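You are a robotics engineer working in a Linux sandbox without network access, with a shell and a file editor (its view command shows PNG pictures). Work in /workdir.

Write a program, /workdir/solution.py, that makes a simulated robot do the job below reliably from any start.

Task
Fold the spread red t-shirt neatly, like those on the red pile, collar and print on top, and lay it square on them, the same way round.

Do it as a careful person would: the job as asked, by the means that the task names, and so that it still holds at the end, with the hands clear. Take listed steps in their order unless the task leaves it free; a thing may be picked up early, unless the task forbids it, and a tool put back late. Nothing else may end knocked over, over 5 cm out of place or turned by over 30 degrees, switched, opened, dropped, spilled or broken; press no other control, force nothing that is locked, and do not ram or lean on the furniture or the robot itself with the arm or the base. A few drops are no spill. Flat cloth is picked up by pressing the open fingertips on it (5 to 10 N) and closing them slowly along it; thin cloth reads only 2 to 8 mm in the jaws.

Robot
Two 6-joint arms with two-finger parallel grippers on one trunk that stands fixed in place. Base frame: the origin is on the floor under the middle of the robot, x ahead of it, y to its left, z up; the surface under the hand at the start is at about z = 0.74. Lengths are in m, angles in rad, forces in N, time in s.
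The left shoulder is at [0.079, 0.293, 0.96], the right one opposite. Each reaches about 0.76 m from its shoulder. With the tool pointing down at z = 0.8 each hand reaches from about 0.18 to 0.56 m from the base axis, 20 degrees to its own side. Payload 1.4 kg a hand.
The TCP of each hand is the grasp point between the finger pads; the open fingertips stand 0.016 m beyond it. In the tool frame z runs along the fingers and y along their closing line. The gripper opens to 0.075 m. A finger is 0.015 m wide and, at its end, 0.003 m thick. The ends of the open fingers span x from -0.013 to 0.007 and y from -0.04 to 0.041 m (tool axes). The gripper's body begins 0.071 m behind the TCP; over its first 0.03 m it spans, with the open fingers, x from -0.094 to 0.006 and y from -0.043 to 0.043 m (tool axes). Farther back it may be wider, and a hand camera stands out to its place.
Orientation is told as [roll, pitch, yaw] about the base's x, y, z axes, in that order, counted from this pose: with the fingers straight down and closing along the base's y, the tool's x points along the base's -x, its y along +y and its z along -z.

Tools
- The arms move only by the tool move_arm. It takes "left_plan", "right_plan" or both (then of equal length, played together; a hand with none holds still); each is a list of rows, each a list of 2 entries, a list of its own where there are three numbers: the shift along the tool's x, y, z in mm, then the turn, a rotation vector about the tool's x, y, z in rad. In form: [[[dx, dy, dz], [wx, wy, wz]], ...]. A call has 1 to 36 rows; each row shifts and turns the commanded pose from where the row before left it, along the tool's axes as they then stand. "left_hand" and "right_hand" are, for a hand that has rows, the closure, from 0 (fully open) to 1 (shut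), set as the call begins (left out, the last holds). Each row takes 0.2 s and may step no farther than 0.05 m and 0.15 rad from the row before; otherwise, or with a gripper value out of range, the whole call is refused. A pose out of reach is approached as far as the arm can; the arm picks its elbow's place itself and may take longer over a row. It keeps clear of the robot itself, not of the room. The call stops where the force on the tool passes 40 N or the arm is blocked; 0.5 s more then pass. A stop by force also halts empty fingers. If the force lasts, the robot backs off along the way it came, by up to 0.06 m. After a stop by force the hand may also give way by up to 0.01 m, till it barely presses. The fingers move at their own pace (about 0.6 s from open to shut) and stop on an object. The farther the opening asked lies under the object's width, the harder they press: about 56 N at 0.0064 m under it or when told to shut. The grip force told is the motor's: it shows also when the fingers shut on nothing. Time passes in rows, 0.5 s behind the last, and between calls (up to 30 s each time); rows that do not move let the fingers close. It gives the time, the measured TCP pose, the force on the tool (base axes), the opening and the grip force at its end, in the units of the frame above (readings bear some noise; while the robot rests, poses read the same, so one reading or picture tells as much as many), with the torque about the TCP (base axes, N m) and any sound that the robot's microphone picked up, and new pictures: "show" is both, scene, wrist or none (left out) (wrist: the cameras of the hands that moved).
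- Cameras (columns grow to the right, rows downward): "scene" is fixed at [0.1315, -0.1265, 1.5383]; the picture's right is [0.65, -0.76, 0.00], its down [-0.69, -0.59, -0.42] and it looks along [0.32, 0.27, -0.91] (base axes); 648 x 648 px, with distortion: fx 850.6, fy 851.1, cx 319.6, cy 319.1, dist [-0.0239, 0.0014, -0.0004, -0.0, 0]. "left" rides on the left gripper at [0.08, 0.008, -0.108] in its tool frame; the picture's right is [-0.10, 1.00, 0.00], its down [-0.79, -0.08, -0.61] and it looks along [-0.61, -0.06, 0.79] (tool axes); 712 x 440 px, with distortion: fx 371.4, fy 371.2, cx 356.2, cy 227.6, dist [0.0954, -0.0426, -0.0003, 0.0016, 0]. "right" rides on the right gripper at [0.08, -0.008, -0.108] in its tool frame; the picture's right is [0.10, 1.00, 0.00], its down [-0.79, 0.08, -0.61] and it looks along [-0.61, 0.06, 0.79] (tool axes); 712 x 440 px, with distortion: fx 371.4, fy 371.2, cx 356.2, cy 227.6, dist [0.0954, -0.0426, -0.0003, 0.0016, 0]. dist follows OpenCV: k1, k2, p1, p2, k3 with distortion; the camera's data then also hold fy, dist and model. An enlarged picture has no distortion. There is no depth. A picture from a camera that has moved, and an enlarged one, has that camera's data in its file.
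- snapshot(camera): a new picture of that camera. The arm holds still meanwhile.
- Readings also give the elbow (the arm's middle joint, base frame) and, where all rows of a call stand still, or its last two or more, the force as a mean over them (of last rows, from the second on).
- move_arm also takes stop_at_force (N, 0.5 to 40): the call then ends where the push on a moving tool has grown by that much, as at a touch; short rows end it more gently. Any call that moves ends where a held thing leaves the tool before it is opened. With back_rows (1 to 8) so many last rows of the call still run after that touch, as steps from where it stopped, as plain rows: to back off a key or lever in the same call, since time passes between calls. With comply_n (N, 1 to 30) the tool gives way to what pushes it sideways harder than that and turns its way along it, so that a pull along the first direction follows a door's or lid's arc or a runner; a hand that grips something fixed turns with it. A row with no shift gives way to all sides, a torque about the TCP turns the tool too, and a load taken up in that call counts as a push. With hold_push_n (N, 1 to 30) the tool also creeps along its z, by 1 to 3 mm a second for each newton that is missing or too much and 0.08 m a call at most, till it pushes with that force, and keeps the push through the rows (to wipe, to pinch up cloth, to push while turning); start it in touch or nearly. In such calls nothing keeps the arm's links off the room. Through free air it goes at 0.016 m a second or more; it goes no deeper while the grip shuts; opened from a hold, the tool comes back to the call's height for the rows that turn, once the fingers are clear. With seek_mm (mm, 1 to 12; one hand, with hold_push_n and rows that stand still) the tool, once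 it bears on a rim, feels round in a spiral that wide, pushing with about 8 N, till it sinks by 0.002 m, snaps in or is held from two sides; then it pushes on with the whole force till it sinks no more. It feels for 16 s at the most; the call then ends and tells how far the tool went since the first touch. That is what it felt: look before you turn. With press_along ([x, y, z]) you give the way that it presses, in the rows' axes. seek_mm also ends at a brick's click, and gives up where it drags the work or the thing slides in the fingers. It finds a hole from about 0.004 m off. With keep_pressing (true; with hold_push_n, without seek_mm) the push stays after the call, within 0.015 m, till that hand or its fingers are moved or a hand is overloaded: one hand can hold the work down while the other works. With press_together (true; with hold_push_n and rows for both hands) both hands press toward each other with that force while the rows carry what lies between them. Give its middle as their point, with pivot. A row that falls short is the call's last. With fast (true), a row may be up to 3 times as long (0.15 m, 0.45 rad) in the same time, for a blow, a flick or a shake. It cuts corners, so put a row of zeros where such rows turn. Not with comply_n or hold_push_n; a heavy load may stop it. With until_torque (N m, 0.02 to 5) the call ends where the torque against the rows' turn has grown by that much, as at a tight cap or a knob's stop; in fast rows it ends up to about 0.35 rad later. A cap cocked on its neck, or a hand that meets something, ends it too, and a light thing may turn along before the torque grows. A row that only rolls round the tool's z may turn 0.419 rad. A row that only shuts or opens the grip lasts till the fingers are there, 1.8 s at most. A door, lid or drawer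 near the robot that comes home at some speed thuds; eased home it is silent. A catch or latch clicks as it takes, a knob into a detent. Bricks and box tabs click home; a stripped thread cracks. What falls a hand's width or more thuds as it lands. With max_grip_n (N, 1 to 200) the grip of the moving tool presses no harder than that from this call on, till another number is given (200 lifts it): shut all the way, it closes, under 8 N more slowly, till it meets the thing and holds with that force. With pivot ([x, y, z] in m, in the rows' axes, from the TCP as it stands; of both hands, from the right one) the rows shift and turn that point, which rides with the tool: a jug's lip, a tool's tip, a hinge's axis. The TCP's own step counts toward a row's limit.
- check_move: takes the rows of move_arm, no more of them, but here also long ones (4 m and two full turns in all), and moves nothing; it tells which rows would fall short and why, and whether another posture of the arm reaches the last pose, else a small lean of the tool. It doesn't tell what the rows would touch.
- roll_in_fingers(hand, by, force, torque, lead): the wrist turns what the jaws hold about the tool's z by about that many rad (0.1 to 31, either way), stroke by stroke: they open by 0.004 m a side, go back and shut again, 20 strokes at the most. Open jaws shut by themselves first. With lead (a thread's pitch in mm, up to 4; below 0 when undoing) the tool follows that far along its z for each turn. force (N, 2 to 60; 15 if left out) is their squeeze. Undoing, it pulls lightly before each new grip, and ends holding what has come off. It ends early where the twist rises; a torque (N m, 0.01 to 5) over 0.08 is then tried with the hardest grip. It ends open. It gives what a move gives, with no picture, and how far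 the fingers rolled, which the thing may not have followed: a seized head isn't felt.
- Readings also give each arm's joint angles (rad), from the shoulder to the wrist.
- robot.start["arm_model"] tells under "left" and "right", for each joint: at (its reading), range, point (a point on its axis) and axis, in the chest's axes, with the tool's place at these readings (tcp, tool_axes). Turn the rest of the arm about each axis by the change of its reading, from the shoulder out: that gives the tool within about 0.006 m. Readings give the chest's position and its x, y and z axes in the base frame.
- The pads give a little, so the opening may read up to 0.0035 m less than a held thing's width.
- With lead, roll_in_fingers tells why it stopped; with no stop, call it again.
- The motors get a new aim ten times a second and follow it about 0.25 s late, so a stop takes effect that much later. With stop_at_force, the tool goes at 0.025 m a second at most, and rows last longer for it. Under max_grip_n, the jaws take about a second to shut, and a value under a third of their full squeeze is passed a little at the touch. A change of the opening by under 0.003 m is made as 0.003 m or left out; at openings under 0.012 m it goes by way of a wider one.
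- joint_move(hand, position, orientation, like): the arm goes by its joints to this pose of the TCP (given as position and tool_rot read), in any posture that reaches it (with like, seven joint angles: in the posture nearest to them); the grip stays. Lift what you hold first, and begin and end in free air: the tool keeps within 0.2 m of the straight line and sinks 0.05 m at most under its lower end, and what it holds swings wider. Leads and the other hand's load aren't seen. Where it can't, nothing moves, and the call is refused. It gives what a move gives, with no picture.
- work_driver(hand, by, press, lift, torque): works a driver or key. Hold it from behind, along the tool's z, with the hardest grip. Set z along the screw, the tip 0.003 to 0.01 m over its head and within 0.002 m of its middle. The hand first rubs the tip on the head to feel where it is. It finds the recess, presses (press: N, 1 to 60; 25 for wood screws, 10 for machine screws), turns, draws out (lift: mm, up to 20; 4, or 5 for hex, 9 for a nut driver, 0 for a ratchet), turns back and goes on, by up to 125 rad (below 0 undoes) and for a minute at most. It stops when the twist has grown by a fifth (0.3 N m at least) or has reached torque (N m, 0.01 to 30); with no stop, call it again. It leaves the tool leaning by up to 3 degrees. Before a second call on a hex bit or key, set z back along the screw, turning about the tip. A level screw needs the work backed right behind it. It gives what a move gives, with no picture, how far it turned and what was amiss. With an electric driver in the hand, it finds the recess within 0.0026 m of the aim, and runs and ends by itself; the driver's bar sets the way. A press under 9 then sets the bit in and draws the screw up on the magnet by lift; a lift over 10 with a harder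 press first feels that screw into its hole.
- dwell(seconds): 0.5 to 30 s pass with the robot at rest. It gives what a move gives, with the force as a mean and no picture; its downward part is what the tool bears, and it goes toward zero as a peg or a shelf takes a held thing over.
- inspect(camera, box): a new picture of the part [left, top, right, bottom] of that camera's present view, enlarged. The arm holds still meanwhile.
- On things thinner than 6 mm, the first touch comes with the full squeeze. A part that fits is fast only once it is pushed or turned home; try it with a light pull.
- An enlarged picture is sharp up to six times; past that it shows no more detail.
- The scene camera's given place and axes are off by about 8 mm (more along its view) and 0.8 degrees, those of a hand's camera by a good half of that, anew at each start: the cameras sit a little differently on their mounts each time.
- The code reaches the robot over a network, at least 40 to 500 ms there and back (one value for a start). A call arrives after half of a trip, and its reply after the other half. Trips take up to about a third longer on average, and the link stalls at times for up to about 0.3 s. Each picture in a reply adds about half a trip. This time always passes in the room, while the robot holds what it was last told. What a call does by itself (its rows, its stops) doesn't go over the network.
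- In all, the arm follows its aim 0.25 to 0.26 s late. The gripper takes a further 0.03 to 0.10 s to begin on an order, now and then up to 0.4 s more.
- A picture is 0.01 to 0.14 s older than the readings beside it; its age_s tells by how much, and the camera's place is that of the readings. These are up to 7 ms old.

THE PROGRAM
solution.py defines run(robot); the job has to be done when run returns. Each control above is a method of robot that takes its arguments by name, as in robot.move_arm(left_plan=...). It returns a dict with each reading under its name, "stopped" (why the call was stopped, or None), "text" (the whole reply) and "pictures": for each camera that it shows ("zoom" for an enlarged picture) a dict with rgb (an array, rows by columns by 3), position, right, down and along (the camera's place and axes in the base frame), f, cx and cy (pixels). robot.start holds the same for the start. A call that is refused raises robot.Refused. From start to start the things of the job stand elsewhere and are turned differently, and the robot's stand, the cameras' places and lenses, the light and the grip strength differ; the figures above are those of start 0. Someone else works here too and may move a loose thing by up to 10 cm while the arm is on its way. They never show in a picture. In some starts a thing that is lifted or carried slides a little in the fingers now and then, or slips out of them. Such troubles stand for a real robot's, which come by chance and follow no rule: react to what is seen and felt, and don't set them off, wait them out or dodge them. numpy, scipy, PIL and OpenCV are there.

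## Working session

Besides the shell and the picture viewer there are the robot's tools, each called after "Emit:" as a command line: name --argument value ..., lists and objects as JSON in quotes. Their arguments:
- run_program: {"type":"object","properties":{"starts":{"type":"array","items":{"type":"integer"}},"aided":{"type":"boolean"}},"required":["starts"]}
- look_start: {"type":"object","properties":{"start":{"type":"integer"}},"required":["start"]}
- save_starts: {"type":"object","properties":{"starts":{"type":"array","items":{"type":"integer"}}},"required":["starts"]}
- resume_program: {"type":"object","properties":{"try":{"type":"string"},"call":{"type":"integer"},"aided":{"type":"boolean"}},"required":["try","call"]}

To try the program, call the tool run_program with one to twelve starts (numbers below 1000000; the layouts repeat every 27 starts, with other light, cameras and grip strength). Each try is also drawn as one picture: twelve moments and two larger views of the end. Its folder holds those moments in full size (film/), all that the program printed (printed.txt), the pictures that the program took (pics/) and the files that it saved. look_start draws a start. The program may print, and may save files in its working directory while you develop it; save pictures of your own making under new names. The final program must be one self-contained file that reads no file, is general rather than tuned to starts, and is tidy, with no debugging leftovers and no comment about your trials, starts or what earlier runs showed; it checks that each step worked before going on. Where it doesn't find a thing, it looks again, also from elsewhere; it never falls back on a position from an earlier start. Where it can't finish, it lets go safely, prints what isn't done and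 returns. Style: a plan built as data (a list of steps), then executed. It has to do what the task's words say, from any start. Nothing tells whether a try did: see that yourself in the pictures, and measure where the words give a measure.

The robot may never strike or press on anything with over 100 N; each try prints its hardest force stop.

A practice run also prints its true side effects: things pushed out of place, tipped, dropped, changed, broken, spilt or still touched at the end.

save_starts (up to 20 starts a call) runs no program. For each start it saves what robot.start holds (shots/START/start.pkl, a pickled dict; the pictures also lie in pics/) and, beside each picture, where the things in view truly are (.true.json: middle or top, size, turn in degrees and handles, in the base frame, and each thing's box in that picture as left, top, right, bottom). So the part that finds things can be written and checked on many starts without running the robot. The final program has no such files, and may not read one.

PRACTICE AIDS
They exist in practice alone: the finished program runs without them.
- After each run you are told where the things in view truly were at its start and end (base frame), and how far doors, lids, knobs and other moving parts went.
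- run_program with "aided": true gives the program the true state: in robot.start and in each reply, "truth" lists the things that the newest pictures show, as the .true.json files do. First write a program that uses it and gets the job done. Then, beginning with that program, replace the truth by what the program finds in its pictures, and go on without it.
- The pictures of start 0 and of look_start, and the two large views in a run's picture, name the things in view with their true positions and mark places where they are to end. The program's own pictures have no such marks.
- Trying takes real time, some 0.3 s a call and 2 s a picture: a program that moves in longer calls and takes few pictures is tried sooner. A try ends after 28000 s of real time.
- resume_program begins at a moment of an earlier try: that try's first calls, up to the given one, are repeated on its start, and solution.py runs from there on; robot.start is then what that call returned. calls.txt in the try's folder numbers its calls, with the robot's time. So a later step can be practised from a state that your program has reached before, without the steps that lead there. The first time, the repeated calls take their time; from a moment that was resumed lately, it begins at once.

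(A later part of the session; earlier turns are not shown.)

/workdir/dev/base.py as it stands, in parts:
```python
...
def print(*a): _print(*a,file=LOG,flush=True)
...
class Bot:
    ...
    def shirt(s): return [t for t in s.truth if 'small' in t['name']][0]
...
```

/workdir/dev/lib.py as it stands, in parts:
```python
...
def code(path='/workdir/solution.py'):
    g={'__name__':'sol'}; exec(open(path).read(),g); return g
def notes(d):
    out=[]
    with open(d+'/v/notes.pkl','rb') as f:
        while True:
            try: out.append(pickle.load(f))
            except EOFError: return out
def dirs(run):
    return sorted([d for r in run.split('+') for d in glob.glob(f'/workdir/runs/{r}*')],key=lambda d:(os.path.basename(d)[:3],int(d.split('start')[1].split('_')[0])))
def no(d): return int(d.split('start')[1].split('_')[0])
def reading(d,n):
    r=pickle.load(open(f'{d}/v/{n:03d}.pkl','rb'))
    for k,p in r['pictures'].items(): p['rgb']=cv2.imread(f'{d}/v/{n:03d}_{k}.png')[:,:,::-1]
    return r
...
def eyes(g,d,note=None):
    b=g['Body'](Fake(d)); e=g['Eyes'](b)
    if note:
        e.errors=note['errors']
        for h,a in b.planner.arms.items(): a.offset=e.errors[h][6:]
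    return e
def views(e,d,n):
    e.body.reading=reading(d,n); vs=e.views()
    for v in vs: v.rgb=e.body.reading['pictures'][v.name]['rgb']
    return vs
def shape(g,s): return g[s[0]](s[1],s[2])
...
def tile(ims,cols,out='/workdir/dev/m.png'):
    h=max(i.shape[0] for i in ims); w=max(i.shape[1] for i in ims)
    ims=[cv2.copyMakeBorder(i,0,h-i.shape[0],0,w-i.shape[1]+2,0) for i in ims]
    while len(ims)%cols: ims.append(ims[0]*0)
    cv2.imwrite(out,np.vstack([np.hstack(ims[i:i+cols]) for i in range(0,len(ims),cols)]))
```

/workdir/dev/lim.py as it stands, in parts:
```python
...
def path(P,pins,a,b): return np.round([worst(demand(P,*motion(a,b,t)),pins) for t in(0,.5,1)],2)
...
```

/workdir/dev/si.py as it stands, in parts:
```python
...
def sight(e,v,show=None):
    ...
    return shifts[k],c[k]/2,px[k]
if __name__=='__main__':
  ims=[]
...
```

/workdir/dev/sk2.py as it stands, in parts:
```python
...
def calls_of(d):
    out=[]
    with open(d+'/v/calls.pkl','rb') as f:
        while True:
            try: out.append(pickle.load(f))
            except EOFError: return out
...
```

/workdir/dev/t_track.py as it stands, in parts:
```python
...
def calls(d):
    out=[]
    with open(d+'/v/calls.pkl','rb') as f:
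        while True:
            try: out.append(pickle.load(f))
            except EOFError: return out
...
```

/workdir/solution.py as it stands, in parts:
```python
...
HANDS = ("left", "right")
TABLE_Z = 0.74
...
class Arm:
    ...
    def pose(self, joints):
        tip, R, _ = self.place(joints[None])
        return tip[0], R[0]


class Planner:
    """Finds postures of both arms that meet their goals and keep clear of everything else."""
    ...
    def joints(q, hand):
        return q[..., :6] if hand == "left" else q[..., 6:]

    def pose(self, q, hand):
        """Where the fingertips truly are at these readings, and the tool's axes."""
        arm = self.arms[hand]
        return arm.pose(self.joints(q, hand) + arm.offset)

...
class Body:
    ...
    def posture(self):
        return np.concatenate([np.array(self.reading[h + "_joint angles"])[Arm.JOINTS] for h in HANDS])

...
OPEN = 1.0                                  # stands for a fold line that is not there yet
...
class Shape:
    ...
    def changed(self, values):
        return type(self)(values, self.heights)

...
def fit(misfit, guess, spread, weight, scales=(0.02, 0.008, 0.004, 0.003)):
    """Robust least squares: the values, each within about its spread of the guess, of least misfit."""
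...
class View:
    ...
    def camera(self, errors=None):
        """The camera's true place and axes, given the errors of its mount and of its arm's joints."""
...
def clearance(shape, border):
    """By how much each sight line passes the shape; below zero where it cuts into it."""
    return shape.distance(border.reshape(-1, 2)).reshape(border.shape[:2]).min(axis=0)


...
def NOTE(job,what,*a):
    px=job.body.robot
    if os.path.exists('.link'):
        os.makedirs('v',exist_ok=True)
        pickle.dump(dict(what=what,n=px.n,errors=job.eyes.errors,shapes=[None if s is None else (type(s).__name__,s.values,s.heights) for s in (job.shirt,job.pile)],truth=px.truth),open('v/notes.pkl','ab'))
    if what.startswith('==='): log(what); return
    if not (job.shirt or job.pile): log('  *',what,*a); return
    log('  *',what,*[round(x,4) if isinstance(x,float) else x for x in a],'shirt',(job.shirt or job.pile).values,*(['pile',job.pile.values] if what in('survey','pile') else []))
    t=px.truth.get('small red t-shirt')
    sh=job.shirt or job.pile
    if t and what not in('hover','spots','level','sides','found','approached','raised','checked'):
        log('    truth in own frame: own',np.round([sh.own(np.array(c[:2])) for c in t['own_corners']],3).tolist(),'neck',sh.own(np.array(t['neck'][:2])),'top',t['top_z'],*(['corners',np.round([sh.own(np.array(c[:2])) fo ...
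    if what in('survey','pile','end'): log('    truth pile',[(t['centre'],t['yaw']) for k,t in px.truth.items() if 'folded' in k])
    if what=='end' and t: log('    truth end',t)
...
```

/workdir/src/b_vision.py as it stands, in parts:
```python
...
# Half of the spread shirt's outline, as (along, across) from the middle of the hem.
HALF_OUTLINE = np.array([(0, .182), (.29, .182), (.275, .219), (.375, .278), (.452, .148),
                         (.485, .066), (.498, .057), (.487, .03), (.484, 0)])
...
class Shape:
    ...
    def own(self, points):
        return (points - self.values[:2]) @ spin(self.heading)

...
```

View /workdir/dev/m.png

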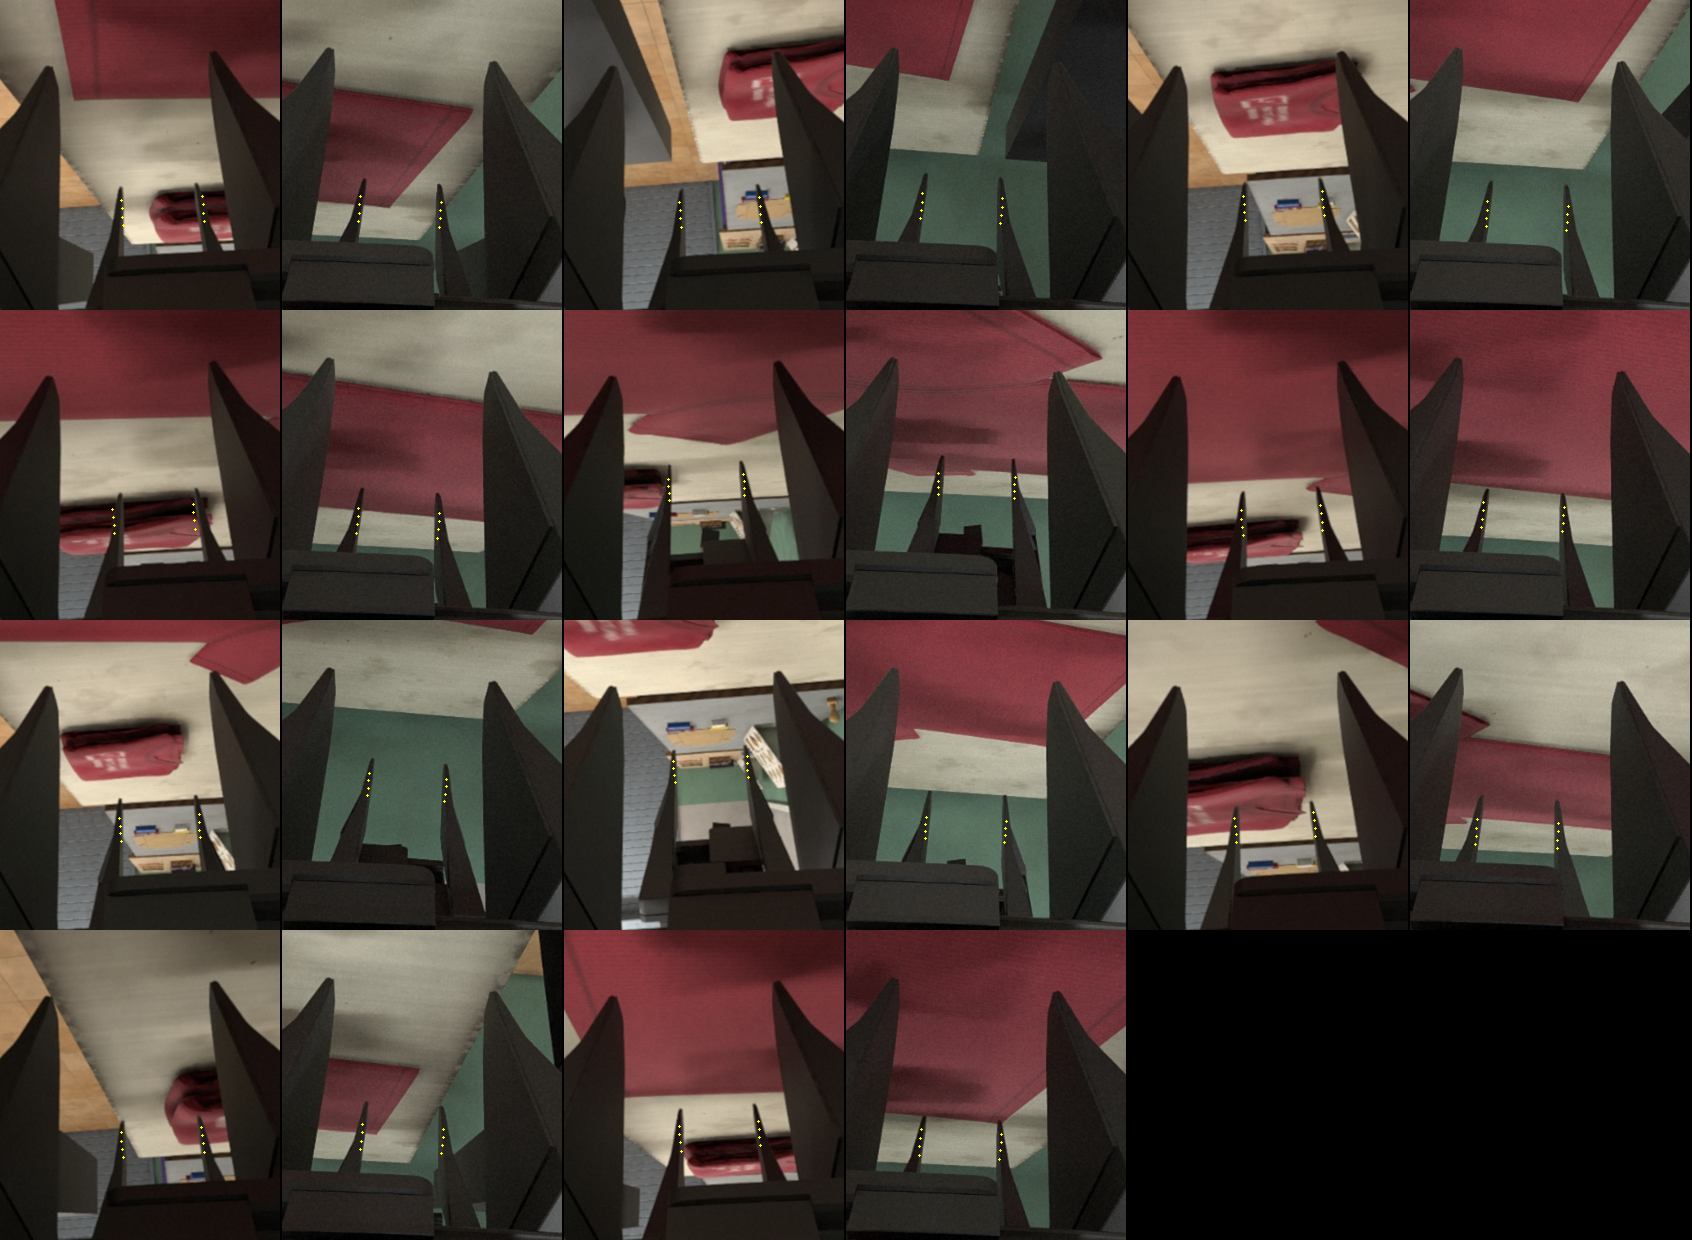

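```bash
cd /workdir/dev && cat > cal3.py <<'EOF'
from lib import *
import si,time
g=code('/workdir/runs/031_start1110/solution.py'); si.g=g
for k in 'fit clearance Planner HANDS TABLE_Z turn Shirt Packet OPEN'.split(): globals()[k]=g[k]
def calls_of(d):
    out=[]
    with open(d+'/v/calls.pkl','rb') as f:
        while True:
            try: out.append(pickle.load(f))
            except EOFError: return out
def load(d):
    N=notes(d); sv=[n for n in N if n['what']=='survey'][0]; e=eyes(g,d,sv); C=calls_of(d)
    base=[v for n in range(1,sv['n']+1) if os.path.exists(f'{d}/v/{n:03d}.pkl') for v in views(e,d,n)]
    sights=[]; sviews=[]; touches=[]
    for nt in N:
        if nt['what']=='sight':
            vs=[v for v in views(e,d,nt['n']) if v.name!='scene']; sviews.append(vs); o=[]
            for v in vs:
                s,c,px=si.sight(e,v); other='left' if v.name=='right' else 'right'
                tip,R=e.body.pose(other); P=tip+R@[0,s,-0.023]; place,axes=v.camera()
                if c>0.55: o.append((v,other,(P-place)@axes))
            sights.append(o)
        if nt['what']=='touch':
            e.body.reading=C[nt['n']-1][1]; touches.append(e.body.posture())
    return e,sv,base,sviews,sights,touches
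parts={"scene":slice(3,9),"left":slice(9,21),"right":slice(21,33)}
def sres(e,values,S):
    out=[]
    for v,other,ray in S:
        place,axes=v.camera(values[parts[v.name]]); tip,R=e.planner.arms[other].pose(Planner.joints(v.q,other)+values[parts[other]][6:])
        d=axes@ray; d/=np.linalg.norm(d); P=place+d*((tip+R@[0,0,-0.023]-place)@d)
        out.append((P-tip)@R[:,1])
    return np.array(out)
def tres(e,values,T):
    return np.array([e.planner.arms[h].pose(Planner.joints(q,h)+values[parts[h]][6:])[0][2]-TABLE_Z for q in T for h in HANDS])
def calib(e,views,shirt,others,S,T,ws=7,wt=7,z0=0.002,spread=None,wv=0.1):
    spread=np.r_[0.05,0.05,0.1,e.SCENE_SPREAD,e.HAND_SPREAD,e.HAND_SPREAD] if spread is None else spread
    mine,weights=[],[]
    for view in views:
        border=view.border(shirt.heights); near=np.abs(clearance(shirt,border))
        keep=(near<0.08)&(np.linalg.norm(border[0]-view.camera()[0][:2],axis=1)<0.65)
        for other in others: keep&=near<np.abs(clearance(other,view.border(other.heights)))
        mine.append(keep); weights.append(np.full(keep.sum(),0.3 if view.name=='scene' else wv))
    borders={}
    def misfits(values):
        moved=shirt.changed([*values[:3],*shirt.sizes])
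        for i,view in enumerate(views):
            errors=values[parts[view.name]]; key=(i,errors.tobytes())
            if key not in borders: borders[key]=view.border(shirt.heights,errors)[:,mine[i]]
            yield clearance(moved,borders[key])
        yield sres(e,values,S); yield tres(e,values,T)-z0
    W=np.concatenate(weights+[np.full(len(S),ws),np.full(2*len(T),wt)])
    values=fit(lambda v:np.concatenate(list(misfits(v))),np.r_[shirt.values[:3],np.zeros(30)],spread,W,scales=(0.04,0.02,0.008,0.004))
    r=np.concatenate(list(misfits(values))[:len(views)])
    return values,np.median(np.abs(r))
if __name__=='__main__':
  np.set_printoptions(precision=1,suppress=True,linewidth=200)
  for d in dirs('031'):
    e,sv,base,sviews,sights,touches=load(d); shirt,pile=[shape(g,s) for s in sv['shapes']]
    t=sv['truth']['small red t-shirt']; oc=np.array(t['own_corners'])[:,:2]; hem=oc[:2].mean(0); nk=np.array(t['neck'][:2]); th=np.arctan2(*(nk-hem)[::-1])
    allS=[s for o in sights for s in o]
    print(no(d))
    old=np.r_[shirt.values[:3],e.errors['scene'],e.errors['left'],e.errors['right']]
    for name,vs,S,T in(('old',None,None,None),('sight0',base+sviews[0],sights[0]+sights[2],[]),('touch',base,[],touches),('all',base+sum(sviews,[]),allS,touches)):
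        v,m=(old,0) if vs is None else calib(e,vs,shirt,[pile],S,T)
        print(f'  {name:7s} med {1000*m:.1f} shirt err',1000*(v[:2]-hem),f'{np.degrees(v[2]-th):.1f}','sight',np.array([1000*sres(e,v,o).mean() for o in sights]),'lr',np.round(1000*np.mean([sres(e,v,[s])*(1 if s[1]=='left' else -1) for s in allS]),1),'touch',1000*tres(e,v,touches))
EOF
OMP_NUM_THREADS=1 timeout 570 python3 cal3.py
```

```text
1110
  old     med 0.0 shirt err [-13.1   7.2] 0.5 sight [-3.5 -4.  -3.8 -2.5 -5.  -3.  -0.3 -5.5 -4.  -5.5 -2.7] lr -0.3 touch [ 4.5  2.5  1.7 -0.1  2.3  2.9  0.9  3.6  2.  -0.9  5.6  2.5  2.6  4.9]
  sight0  med 1.3 shirt err [-15.5   6.2] 0.6 sight [-0.2 -1.1 -0.5  0.8 -2.6 -0.4  2.7 -2.5 -1.  -2.5  0.5] lr 0.2 touch [ 4.3  1.9  1.9 -1.1  2.5  1.5  1.2  2.1  2.1 -1.8  5.5  2.3  2.8  3.7]
  touch   med 1.3 shirt err [-14.7   7.2] 0.5 sight [-3.1 -3.6 -3.2 -2.2 -4.8 -2.5  0.2 -5.1 -3.6 -5.  -1.8] lr -0.6 touch [ 4.1  2.1  1.5 -0.7  2.   2.1  0.7  2.8  1.7 -1.4  5.3  2.4  2.4  4.2]
  all     med 2.2 shirt err [-17.2   3.4] 0.5 sight [ 0.4 -0.3 -0.2  1.2 -1.5 -0.8  1.7 -0.5  0.9 -0.9  0.1] lr -0.0 touch [ 4.1  2.1  1.6 -0.1  2.2  2.8  1.   3.4  1.8 -0.6  5.2  2.4  2.6  4.4]
1111
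  old     med 0.0 shirt err [-4.1  0.2] -0.0 sight [-6.5 -3.5 -3.5 -6.  -3.5 -2.2 -1.5 -3.3 -4.5 -6.5 -0.5] lr -2.6 touch [ 2.1  1.7  0.3 -0.1  0.8  2.3 -0.5  1.4  0.7 -0.6  0.1  2.3  1.4  3. ]
  sight0  med 1.4 shirt err [-1.2 -1.9] 0.2 sight [-0.4 -0.2 -0.2 -0.1  0.3  0.6  1.4  0.   0.2 -1.   2.2] lr -0.4 touch [2.8 3.3 1.  1.9 1.6 4.7 0.2 3.9 1.4 1.3 0.7 3.7 2.1 5.2]
  touch   med 1.2 shirt err [-4.4  0.2] -0.1 sight [-6.8 -3.3 -3.3 -6.3 -3.6 -2.6 -1.3 -3.1 -4.4 -6.4 -0.9] lr -2.8 touch [ 3.   2.   1.6  0.4  2.5  2.9  0.8  2.   2.3 -0.   1.2  2.6  2.3  3.5]
  all     med 2.3 shirt err [-0.  -3.3] 0.6 sight [-0.2  0.1 -0.1 -0.2 -0.6 -1.   0.4  0.7  0.3 -0.5  0.9] lr -0.0 touch [3.3 2.6 1.7 0.8 2.6 3.2 0.9 2.7 2.4 0.1 1.4 3.1 2.5 4.2]
1112
  old     med 0.0 shirt err [-3.1  4.9] -0.2 sight [-8.5 -3.7 -4.3 -7.5 -8.2 -9.5 -2.8 -3.3 -5.2 -7.2 -9. ] lr -2.5 touch [ 6.1  0.8  7.8 -1.8 10.5 -2.6  7.8 -2.6  8.9 -5.   7.4  1.5  4.6 -0.4]
  sight0  med 1.2 shirt err [-2.6  4. ] -0.4 sight [-0.7  0.1  0.1 -0.6 -3.8 -4.9  0.1  0.8  1.2  1.  -2.6] lr -0.8 touch [ 5.4  2.   6.9 -0.3  9.4 -0.9  6.8 -1.   7.9 -3.3  6.7  3.   3.8  0.9]
  touch   med 1.5 shirt err [-6.1  1.5] -0.2 sight [-8.6 -7.3 -8.7 -8.4 -8.6 -9.4 -6.8 -8.2 -7.3 -8.9 -8.8] lr -3.3 touch [ 2.4  2.7  2.1  1.6  3.1  1.9  1.9  1.9  1.5 -1.3  2.4  2.7  0.9  2.8]
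  all     med 2.4 shirt err [-4.   1.9] -1.0 sight [-0.1 -0.2 -0.8  0.3 -0.9 -1.5  0.5  0.1  1.5  0.1 -0.1] lr -0.4 touch [ 2.3  2.8  2.1  1.7  3.2  2.   1.8  1.8  1.9 -1.1  2.7  3.   0.5  2.8]
1113
  old     med 0.0 shirt err [11.3 -0.8] 1.2 sight [21.8 21.4 20.6 23.  20.1 19.6 23.1 19.9 18.9 22.  20.6] lr 3.8 touch [ 6.5  3.9  4.1  3.4  4.8  4.5  1.6  6.4  4.8 -0.6  8.4  0.5  2.1  7.1]
  sight0  med 1.9 shirt err [ 7.6 -1.4] 1.4 sight [14.1 14.6 12.9 15.  13.8 12.7 15.6 12.6 11.4 13.8 13. ] lr 2.9 touch [ 5.2  3.2  1.8  2.9  1.7  4.1 -0.8  6.1  1.6 -0.9  6.4 -0.2  0.8  6.6]
  touch   med 1.7 shirt err [10.5 -0.6] 1.4 sight [21.4 20.7 20.2 22.6 19.6 19.1 22.4 19.6 18.4 21.6 20.2] lr 3.9 touch [ 5.2  2.5  2.1  1.2  2.3  1.7 -0.3  3.6  2.2 -2.8  6.5 -0.4  0.9  4.9]
  all     med 3.0 shirt err [0.6 8.1] 3.2 sight [ 0.4  1.2  0.9  0.8  1.6 -0.6  3.7  0.9 -0.4 -2.  -0.7] lr -0.1 touch [ 4.4  2.8  1.5  1.8  1.4  2.6  0.   4.3  0.9 -2.   4.7 -0.1  1.6  5.3]
1114
  old     med 0.0 shirt err [4.4 2.7] 0.0 sight [-1.5 -2.2 -2.8 -2.  -1.7 -3.  -0.3 -3.  -1.5 -3.8 -2.2] lr -1.0 touch [4.2 5.5 4.1 5.5 5.3 6.5 3.2 8.3 5.2 1.7 5.1 2.7 1.5 8.9]
  sight0  med 1.4 shirt err [3.3 2.2] -0.2 sight [ 0.   0.3 -0.3 -0.6 -1.6 -2.9  1.5 -0.5 -0.1 -1.8 -1.4] lr -0.5 touch [ 5.1  3.3  5.3  2.1  6.9  2.1  4.4  3.8  6.8 -1.5  6.2  1.5  2.3  5.3]
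  touch   med 1.3 shirt err [5.2 2.6] 0.0 sight [-2.3 -2.1 -2.7 -2.7 -2.4 -3.8 -0.4 -2.7 -1.9 -4.2 -3.2] lr -0.9 touch [ 2.9  3.   1.8  1.6  2.3  1.4  0.9  3.2  2.3 -2.3  3.2  1.   0.2  4.9]
  all     med 2.3 shirt err [3.1 1.4] -0.4 sight [ 0.8  0.3 -0.4  0.6 -0.2 -1.8  1.2 -0.   0.9 -1.  -0.5] lr -0.2 touch [ 2.8  2.9  1.8  1.6  2.3  1.6  0.8  3.2  2.3 -1.9  3.2  1.1 -0.   4.7]
1115
  old     med 0.0 shirt err [0.2 4.3] 0.0 sight [-5.5 -3.2 -3.  -4.  -3.5 -5.5 -2.3 -3.  -2.7 -5.  -5.2] lr -0.2 touch [ 5.   2.2  3.6  0.9  4.4  3.2  2.7  4.2  2.7 -0.8  4.3  1.4  3.4  5.6]
  sight0  med 1.3 shirt err [-1.   2.6] 0.1 sight [-0.3 -0.8 -0.2  0.4 -0.4 -0.6  0.6 -1.4  0.2 -1.2  0.8] lr -0.3 touch [3.9 2.9 2.2 1.9 3.  4.5 1.3 5.4 1.2 0.2 3.1 2.  2.3 6.5]
  touch   med 1.3 shirt err [-0.5  4.6] 0.0 sight [-4.5 -3.3 -2.8 -3.1 -3.1 -4.5 -2.1 -3.1 -2.4 -4.4 -3.8] lr -0.2 touch [ 3.9  1.8  2.   0.2  2.5  2.4  1.1  3.3  0.8 -1.4  3.   1.3  2.3  4.9]
  all     med 2.2 shirt err [-2.2  3.5] -0.1 sight [-0.4 -0.6  0.3  0.8 -0.3 -1.   0.7 -0.3  1.1 -0.7  0.5] lr -0.0 touch [ 3.6  2.   1.8  0.5  2.4  2.7  1.   3.4  0.7 -1.   2.7  1.7  2.1  4.9]
1116
  old     med 0.0 shirt err [3.8 3.3] -0.5 sight [-8.4 -5.  -3.7 -8.  -7.3 -8.7 -2.  -5.3 -5.2 -8.  -9. ] lr -2.2 touch [ 5.9  3.9  5.9  1.7  7.6  2.   3.3  1.8  7.2 -1.5  5.2  1.9  3.   3.1]
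  sight0  med 1.0 shirt err [4.7 1. ] -0.6 sight [-0.9 -1.5 -0.  -1.2 -3.4 -4.1  0.9 -2.1 -0.4 -1.5 -3. ] lr -0.6 touch [ 4.7  4.3  4.2  2.2  5.5  2.4  1.4  2.2  5.2 -1.   3.8  2.6  1.7  3.5]
  touch   med 1.0 shirt err [3.4 2. ] -0.5 sight [-6.7 -5.1 -3.9 -6.4 -5.8 -7.2 -2.5 -5.1 -4.1 -6.6 -7.3] lr -1.9 touch [ 3.4  3.8  2.3  1.7  3.   2.  -0.4  1.8  2.7 -1.5  2.   1.8  0.6  3.1]
  all     med 2.0 shirt err [ 3.  -0.2] -1.1 sight [ 0.4 -0.4  0.8  0.5 -1.  -2.1  1.7 -0.3  1.5 -0.4 -1.4] lr -0.3 touch [ 3.   4.1  1.8  2.3  2.4  2.7 -1.   2.4  2.2 -0.7  1.7  2.2  0.1  3.4]
1117
  old     med 0.0 shirt err [-6.2  6.9] -0.5 sight [-7.  -1.5 -1.2 -4.5 -7.2 -7.5  1.8 -1.5 -4.7 -7.2 -7.7] lr -0.1 touch [12.   5.9 15.   2.9 18.4  2.8 12.4  4.6 18.4 -0.6 15.5  3.6  9.1  6.6]
  sight0  med 1.1 shirt err [-5.9  5. ] -0.7 sight [-1.3  0.   0.4  0.3 -4.2 -3.3  2.8 -0.7 -1.5 -2.4 -2. ] lr 0.3 touch [ 9.4  6.9 11.5  4.4 14.1  4.6  8.7  6.5 14.1  1.1 12.5  4.6  6.4  8. ]
  touch   med 1.2 shirt err [-10.9   2.4] -0.4 sight [ -8.5  -6.2  -6.7  -6.5  -7.8  -6.4  -3.2  -7.5  -8.2 -10.5  -6.5] lr -1.2 touch [ 3.6  4.4  2.4  1.4  2.4  1.1 -0.3  2.9  2.4 -1.8  4.5  2.4  0.9  4.9]
  all     med 2.3 shirt err [-7.4  0.5] -1.0 sight [ 0.3  0.3  0.   1.6 -1.5 -1.1  1.5  0.   0.4 -0.7 -0. ] lr -0.0 touch [ 3.9  4.8  2.7  1.9  2.8  1.6 -0.2  3.4  3.  -1.1  5.1  3.1  0.8  5.3]
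1118
  old     med 0.0 shirt err [-14.7   2.2] 0.3 sight [-0.5 -1.2 -2.  -0.5 -1.  -1.2 -1.2 -2.5 -2.  -1.5  0.5] lr 0.1 touch [ 2.4  4.7 -1.1  3.8 -2.   3.9 -2.   4.1 -2.1  1.2  2.6  4.9  1.4  6.5]
  sight0  med 1.1 shirt err [-18.2   1.2] 0.3 sight [ 0.   0.5 -0.3  0.1  0.2 -0.4  0.2 -0.4 -0.2 -0.2  1.4] lr -0.4 touch [ 1.4  3.  -2.3  1.4 -3.6  0.8 -3.   1.  -3.7 -0.9  1.2  4.   0.8  3.9]
  touch   med 1.2 shirt err [-15.2   1. ] 0.5 sight [ 1.   2.3  1.5  1.1  0.6  0.7  2.4  1.1 -0.7 -0.7  2.4] lr 0.3 touch [ 3.9  3.3  1.5  1.8  1.6  1.5  0.7  1.8  1.4 -0.9  4.8  3.5  3.   4.7]
  all     med 2.2 shirt err [-19.9   0.3] 0.4 sight [-0.2  1.2  0.3 -0.2 -0.3 -1.4  0.7  0.4 -0.3 -0.6  0.5] lr -0.1 touch [ 3.7  3.4  1.2  2.2  1.   1.9  0.6  2.   0.8 -0.   4.2  4.2  3.1  4.6]
1119
  old     med 0.0 shirt err [7.4 1.8] -0.2 sight [-4.3  0.7  1.2 -4.2 -3.3 -2.7  4.  -0.7 -2.  -4.2 -5.7] lr -0.7 touch [ 8.4  4.5 10.9  4.3 14.3  5.2  9.   6.7 14.   2.1 12.8  2.   6.3  6.8]
  sight0  med 1.4 shirt err [7.8 2.3] -0.3 sight [-0.9 -0.2  0.5 -1.7 -2.9 -0.8  2.5 -2.2 -1.4 -2.  -2.3] lr -0.2 touch [ 5.8  5.2  7.3  5.3 10.1  6.5  5.3  7.9  9.9  3.2  9.8  2.6  3.5  7.8]
  touch   med 1.4 shirt err [ 8.6 -0. ] -0.3 sight [-1.4  0.1  0.3 -2.  -1.8  0.   2.5 -1.7 -1.5 -2.5 -2.4] lr -0.3 touch [ 2.6  2.8  2.1  1.6  3.2  1.9 -0.2  3.4  3.  -0.6  5.4  0.7  0.3  4.2]
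  all     med 2.1 shirt err [9.8 1.1] -0.3 sight [ 0.5  0.4  1.  -0.4 -1.3  0.4  2.  -0.8  0.2 -0.2 -1.3] lr -0.0 touch [ 2.2  3.   1.5  1.7  2.5  2.  -0.8  3.4  2.4 -0.4  4.9  1.  -0.3  4.3]
1120
  old     med 0.0 shirt err [-5.9  0.4] -0.5 sight [-13.5  -9.  -10.2 -11.7 -11.2 -13.   -7.7  -9.5 -11.  -14.2 -13.7] lr -1.7 touch [ 4.9  4.5  4.3  1.9  5.2  3.2  3.3  4.2  5.5 -0.4  6.8  2.4  2.   5.6]
  sight0  med 1.3 shirt err [-6.8 -0.9] -0.8 sight [-1.4  0.2 -0.2 -1.4 -3.8 -4.4  1.1 -0.1 -1.5 -3.3 -3.2] lr -0.2 touch [ 5.7  3.7  6.   0.3  7.7  0.8  5.   1.8  7.9 -2.   8.2  2.3  2.7  3.8]
  touch   med 1.3 shirt err [-8.   0.1] -0.6 sight [-14.9 -10.1 -11.6 -12.7 -11.8 -13.7  -9.  -10.7 -11.9 -15.2 -14.6] lr -2.2 touch [ 3.3  3.7  1.9  0.8  2.   1.7  0.8  2.5  2.3 -1.5  4.5  2.   0.6  4.2]
  all     med 2.0 shirt err [-6.3 -1.9] -1.3 sight [ 0.7  0.4 -0.3  0.8 -1.4 -2.1  0.7  0.3  0.5 -1.1 -0.7] lr -0.2 touch [ 2.8  4.   1.5  1.1  1.8  2.   0.1  2.7  2.1 -1.   4.4  2.6 -0.4  4.4]
1121
  old     med 0.0 shirt err [-0.3 -4.9] 1.4 sight [16.9 15.4 13.7 13.  17.  17.4 18.2 13.2 13.4 12.7 18.6] lr -2.4 touch [ 2.4  4.6  0.1  5.1  0.7  7.  -2.   7.5 -1.   2.5  1.1  1.6  0.6  6. ]
  sight0  med 1.8 shirt err [ 0.6 -0.2] 1.7 sight [1.9 3.4 1.4 1.7 7.4 4.6 6.2 3.3 3.5 0.1 3.1] lr -1.2 touch [ 2.   5.7 -1.   6.7 -1.3  9.2 -3.1  9.6 -2.7  4.1  0.   2.1  0.4  7.7]
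  touch   med 1.9 shirt err [-2.4 -3.1] 1.4 sight [21.1 20.8 20.  18.3 20.6 21.3 24.2 19.3 18.1 17.2 23. ] lr -1.4 touch [ 3.4  2.5  1.9  1.6  3.   2.4 -0.   2.8  1.3 -1.   2.5  0.5  1.8  2.4]
  all     med 2.3 shirt err [2.  4.8] 2.7 sight [ 0.1  0.8 -0.   0.3  1.5 -0.9  2.2  1.8  0.4 -1.2 -0.3] lr -0.1 touch [ 3.4  3.6  1.8  2.7  2.6  3.8 -0.1  4.6  1.1 -0.2  2.3  0.7  1.9  4. ]
```

```bash
cd /workdir/dev && cat > cal4.py <<'EOF'
from cal3 import *
ims=[]
for d in dirs('031'):
    if no(d) not in (1113,1121,1115): continue
    e,sv,base,sviews,sights,touches=load(d); shirt,pile=[shape(g,s) for s in sv['shapes']]
    old=np.r_[shirt.values[:3],e.errors['scene'],e.errors['left'],e.errors['right']]
    allS=[s for o in sights for s in o]
    new,m=calib(e,base,shirt,[pile],allS,touches)
    for v in (old,new):
        print(no(d),'scene',np.round(v[3:9]*1000,0),'\n  left',np.round(v[9:21]*1000,0),'\n  right',np.round(v[21:]*1000,0))
        im=np.zeros((620,660,3),np.uint8); s=shirt.changed([*v[:3],*shirt.sizes])
        def px(o): return np.int32(np.c_[330-o[:,1]*1000,560-o[:,0]*1000])
        H=g['HALF_OUTLINE']; cv2.polylines(im,[px(np.vstack([H,H[-2::-1]*[1,-1]]))],True,(90,90,90),1)
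        for view in base:
            b=view.border(s.heights,v[parts[view.name]])[0]
            b=b[np.linalg.norm(b-view.camera()[0][:2],axis=1)<0.65]
            for p in px(s.own(b)): cv2.circle(im,p.tolist(),1,dict(scene=(255,255,255),left=(0,255,0),right=(0,0,255))[view.name],-1)
        cv2.putText(im,f'{no(d)}',(3,22),0,.6,(255,255,0),2); ims.append(im)
tile(ims[::2]+ims[1::2],3)
EOF
OMP_NUM_THREADS=1 python3 cal4.py
```

```text
1113 scene [11.  2. -1. -0. -4. 10.] 
  left [-2.  6.  1. -1.  1. -1. -9.  3. 14. 27. 12.  7.] 
  right [  2.  -2.   0.  -1.   0.   0.   7.  -4.  15. -89.  -9.  13.]
1113 scene [ 7.  4. -1.  4.  1. 11.] 
  left [  4.   9.   1.  -2.   1.  -3. -17.  18.  -3.  31.  15.   4.] 
  right [ -1.   4.  -2.  -2.  -1.  -2.  22.  -3.  18. -63. -12.  22.]
1115 scene [ -4.  10. -10.   8.   4.   1.] 
  left [  1.   3.  -1.  -4.  -4.  -1.  -5.   8.  -5.  -1.  10. -23.] 
  right [  1.   2.   0.   1.  -2.  -1.  -4.   4.   9. -15. -32.  40.]
1115 scene [-4.  9. -9.  7.  5. -2.] 
  left [  1.   3.  -3.  -5.  -4.  -0.  -2.   5.  10. -16.   8. -24.] 
  right [  2.   1.  -0.  -1.  -3.   0.  -9.   8.   3.  -9. -36.  36.]
1121 scene [ 2.  4.  4.  7.  9. 15.] 
  left [-5.  3. -0. -1. -5. -1. -7. 20. -2. 39. 22. 62.] 
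  right [ -1.   0.   0.  -3.   2.   0.   7.  -9.  10. -57.  24.   9.]
1121 scene [ 3.  8.  5. 13.  8. 12.] 
  left [ -1.   7.  -1.  -3.  -2.  -3. -21.  25. -22.  53.  30.  52.] 
  right [ -0.   1.  -4.   1.  -3.  -1.  28.  11. -14. -34.  16.  43.]
```

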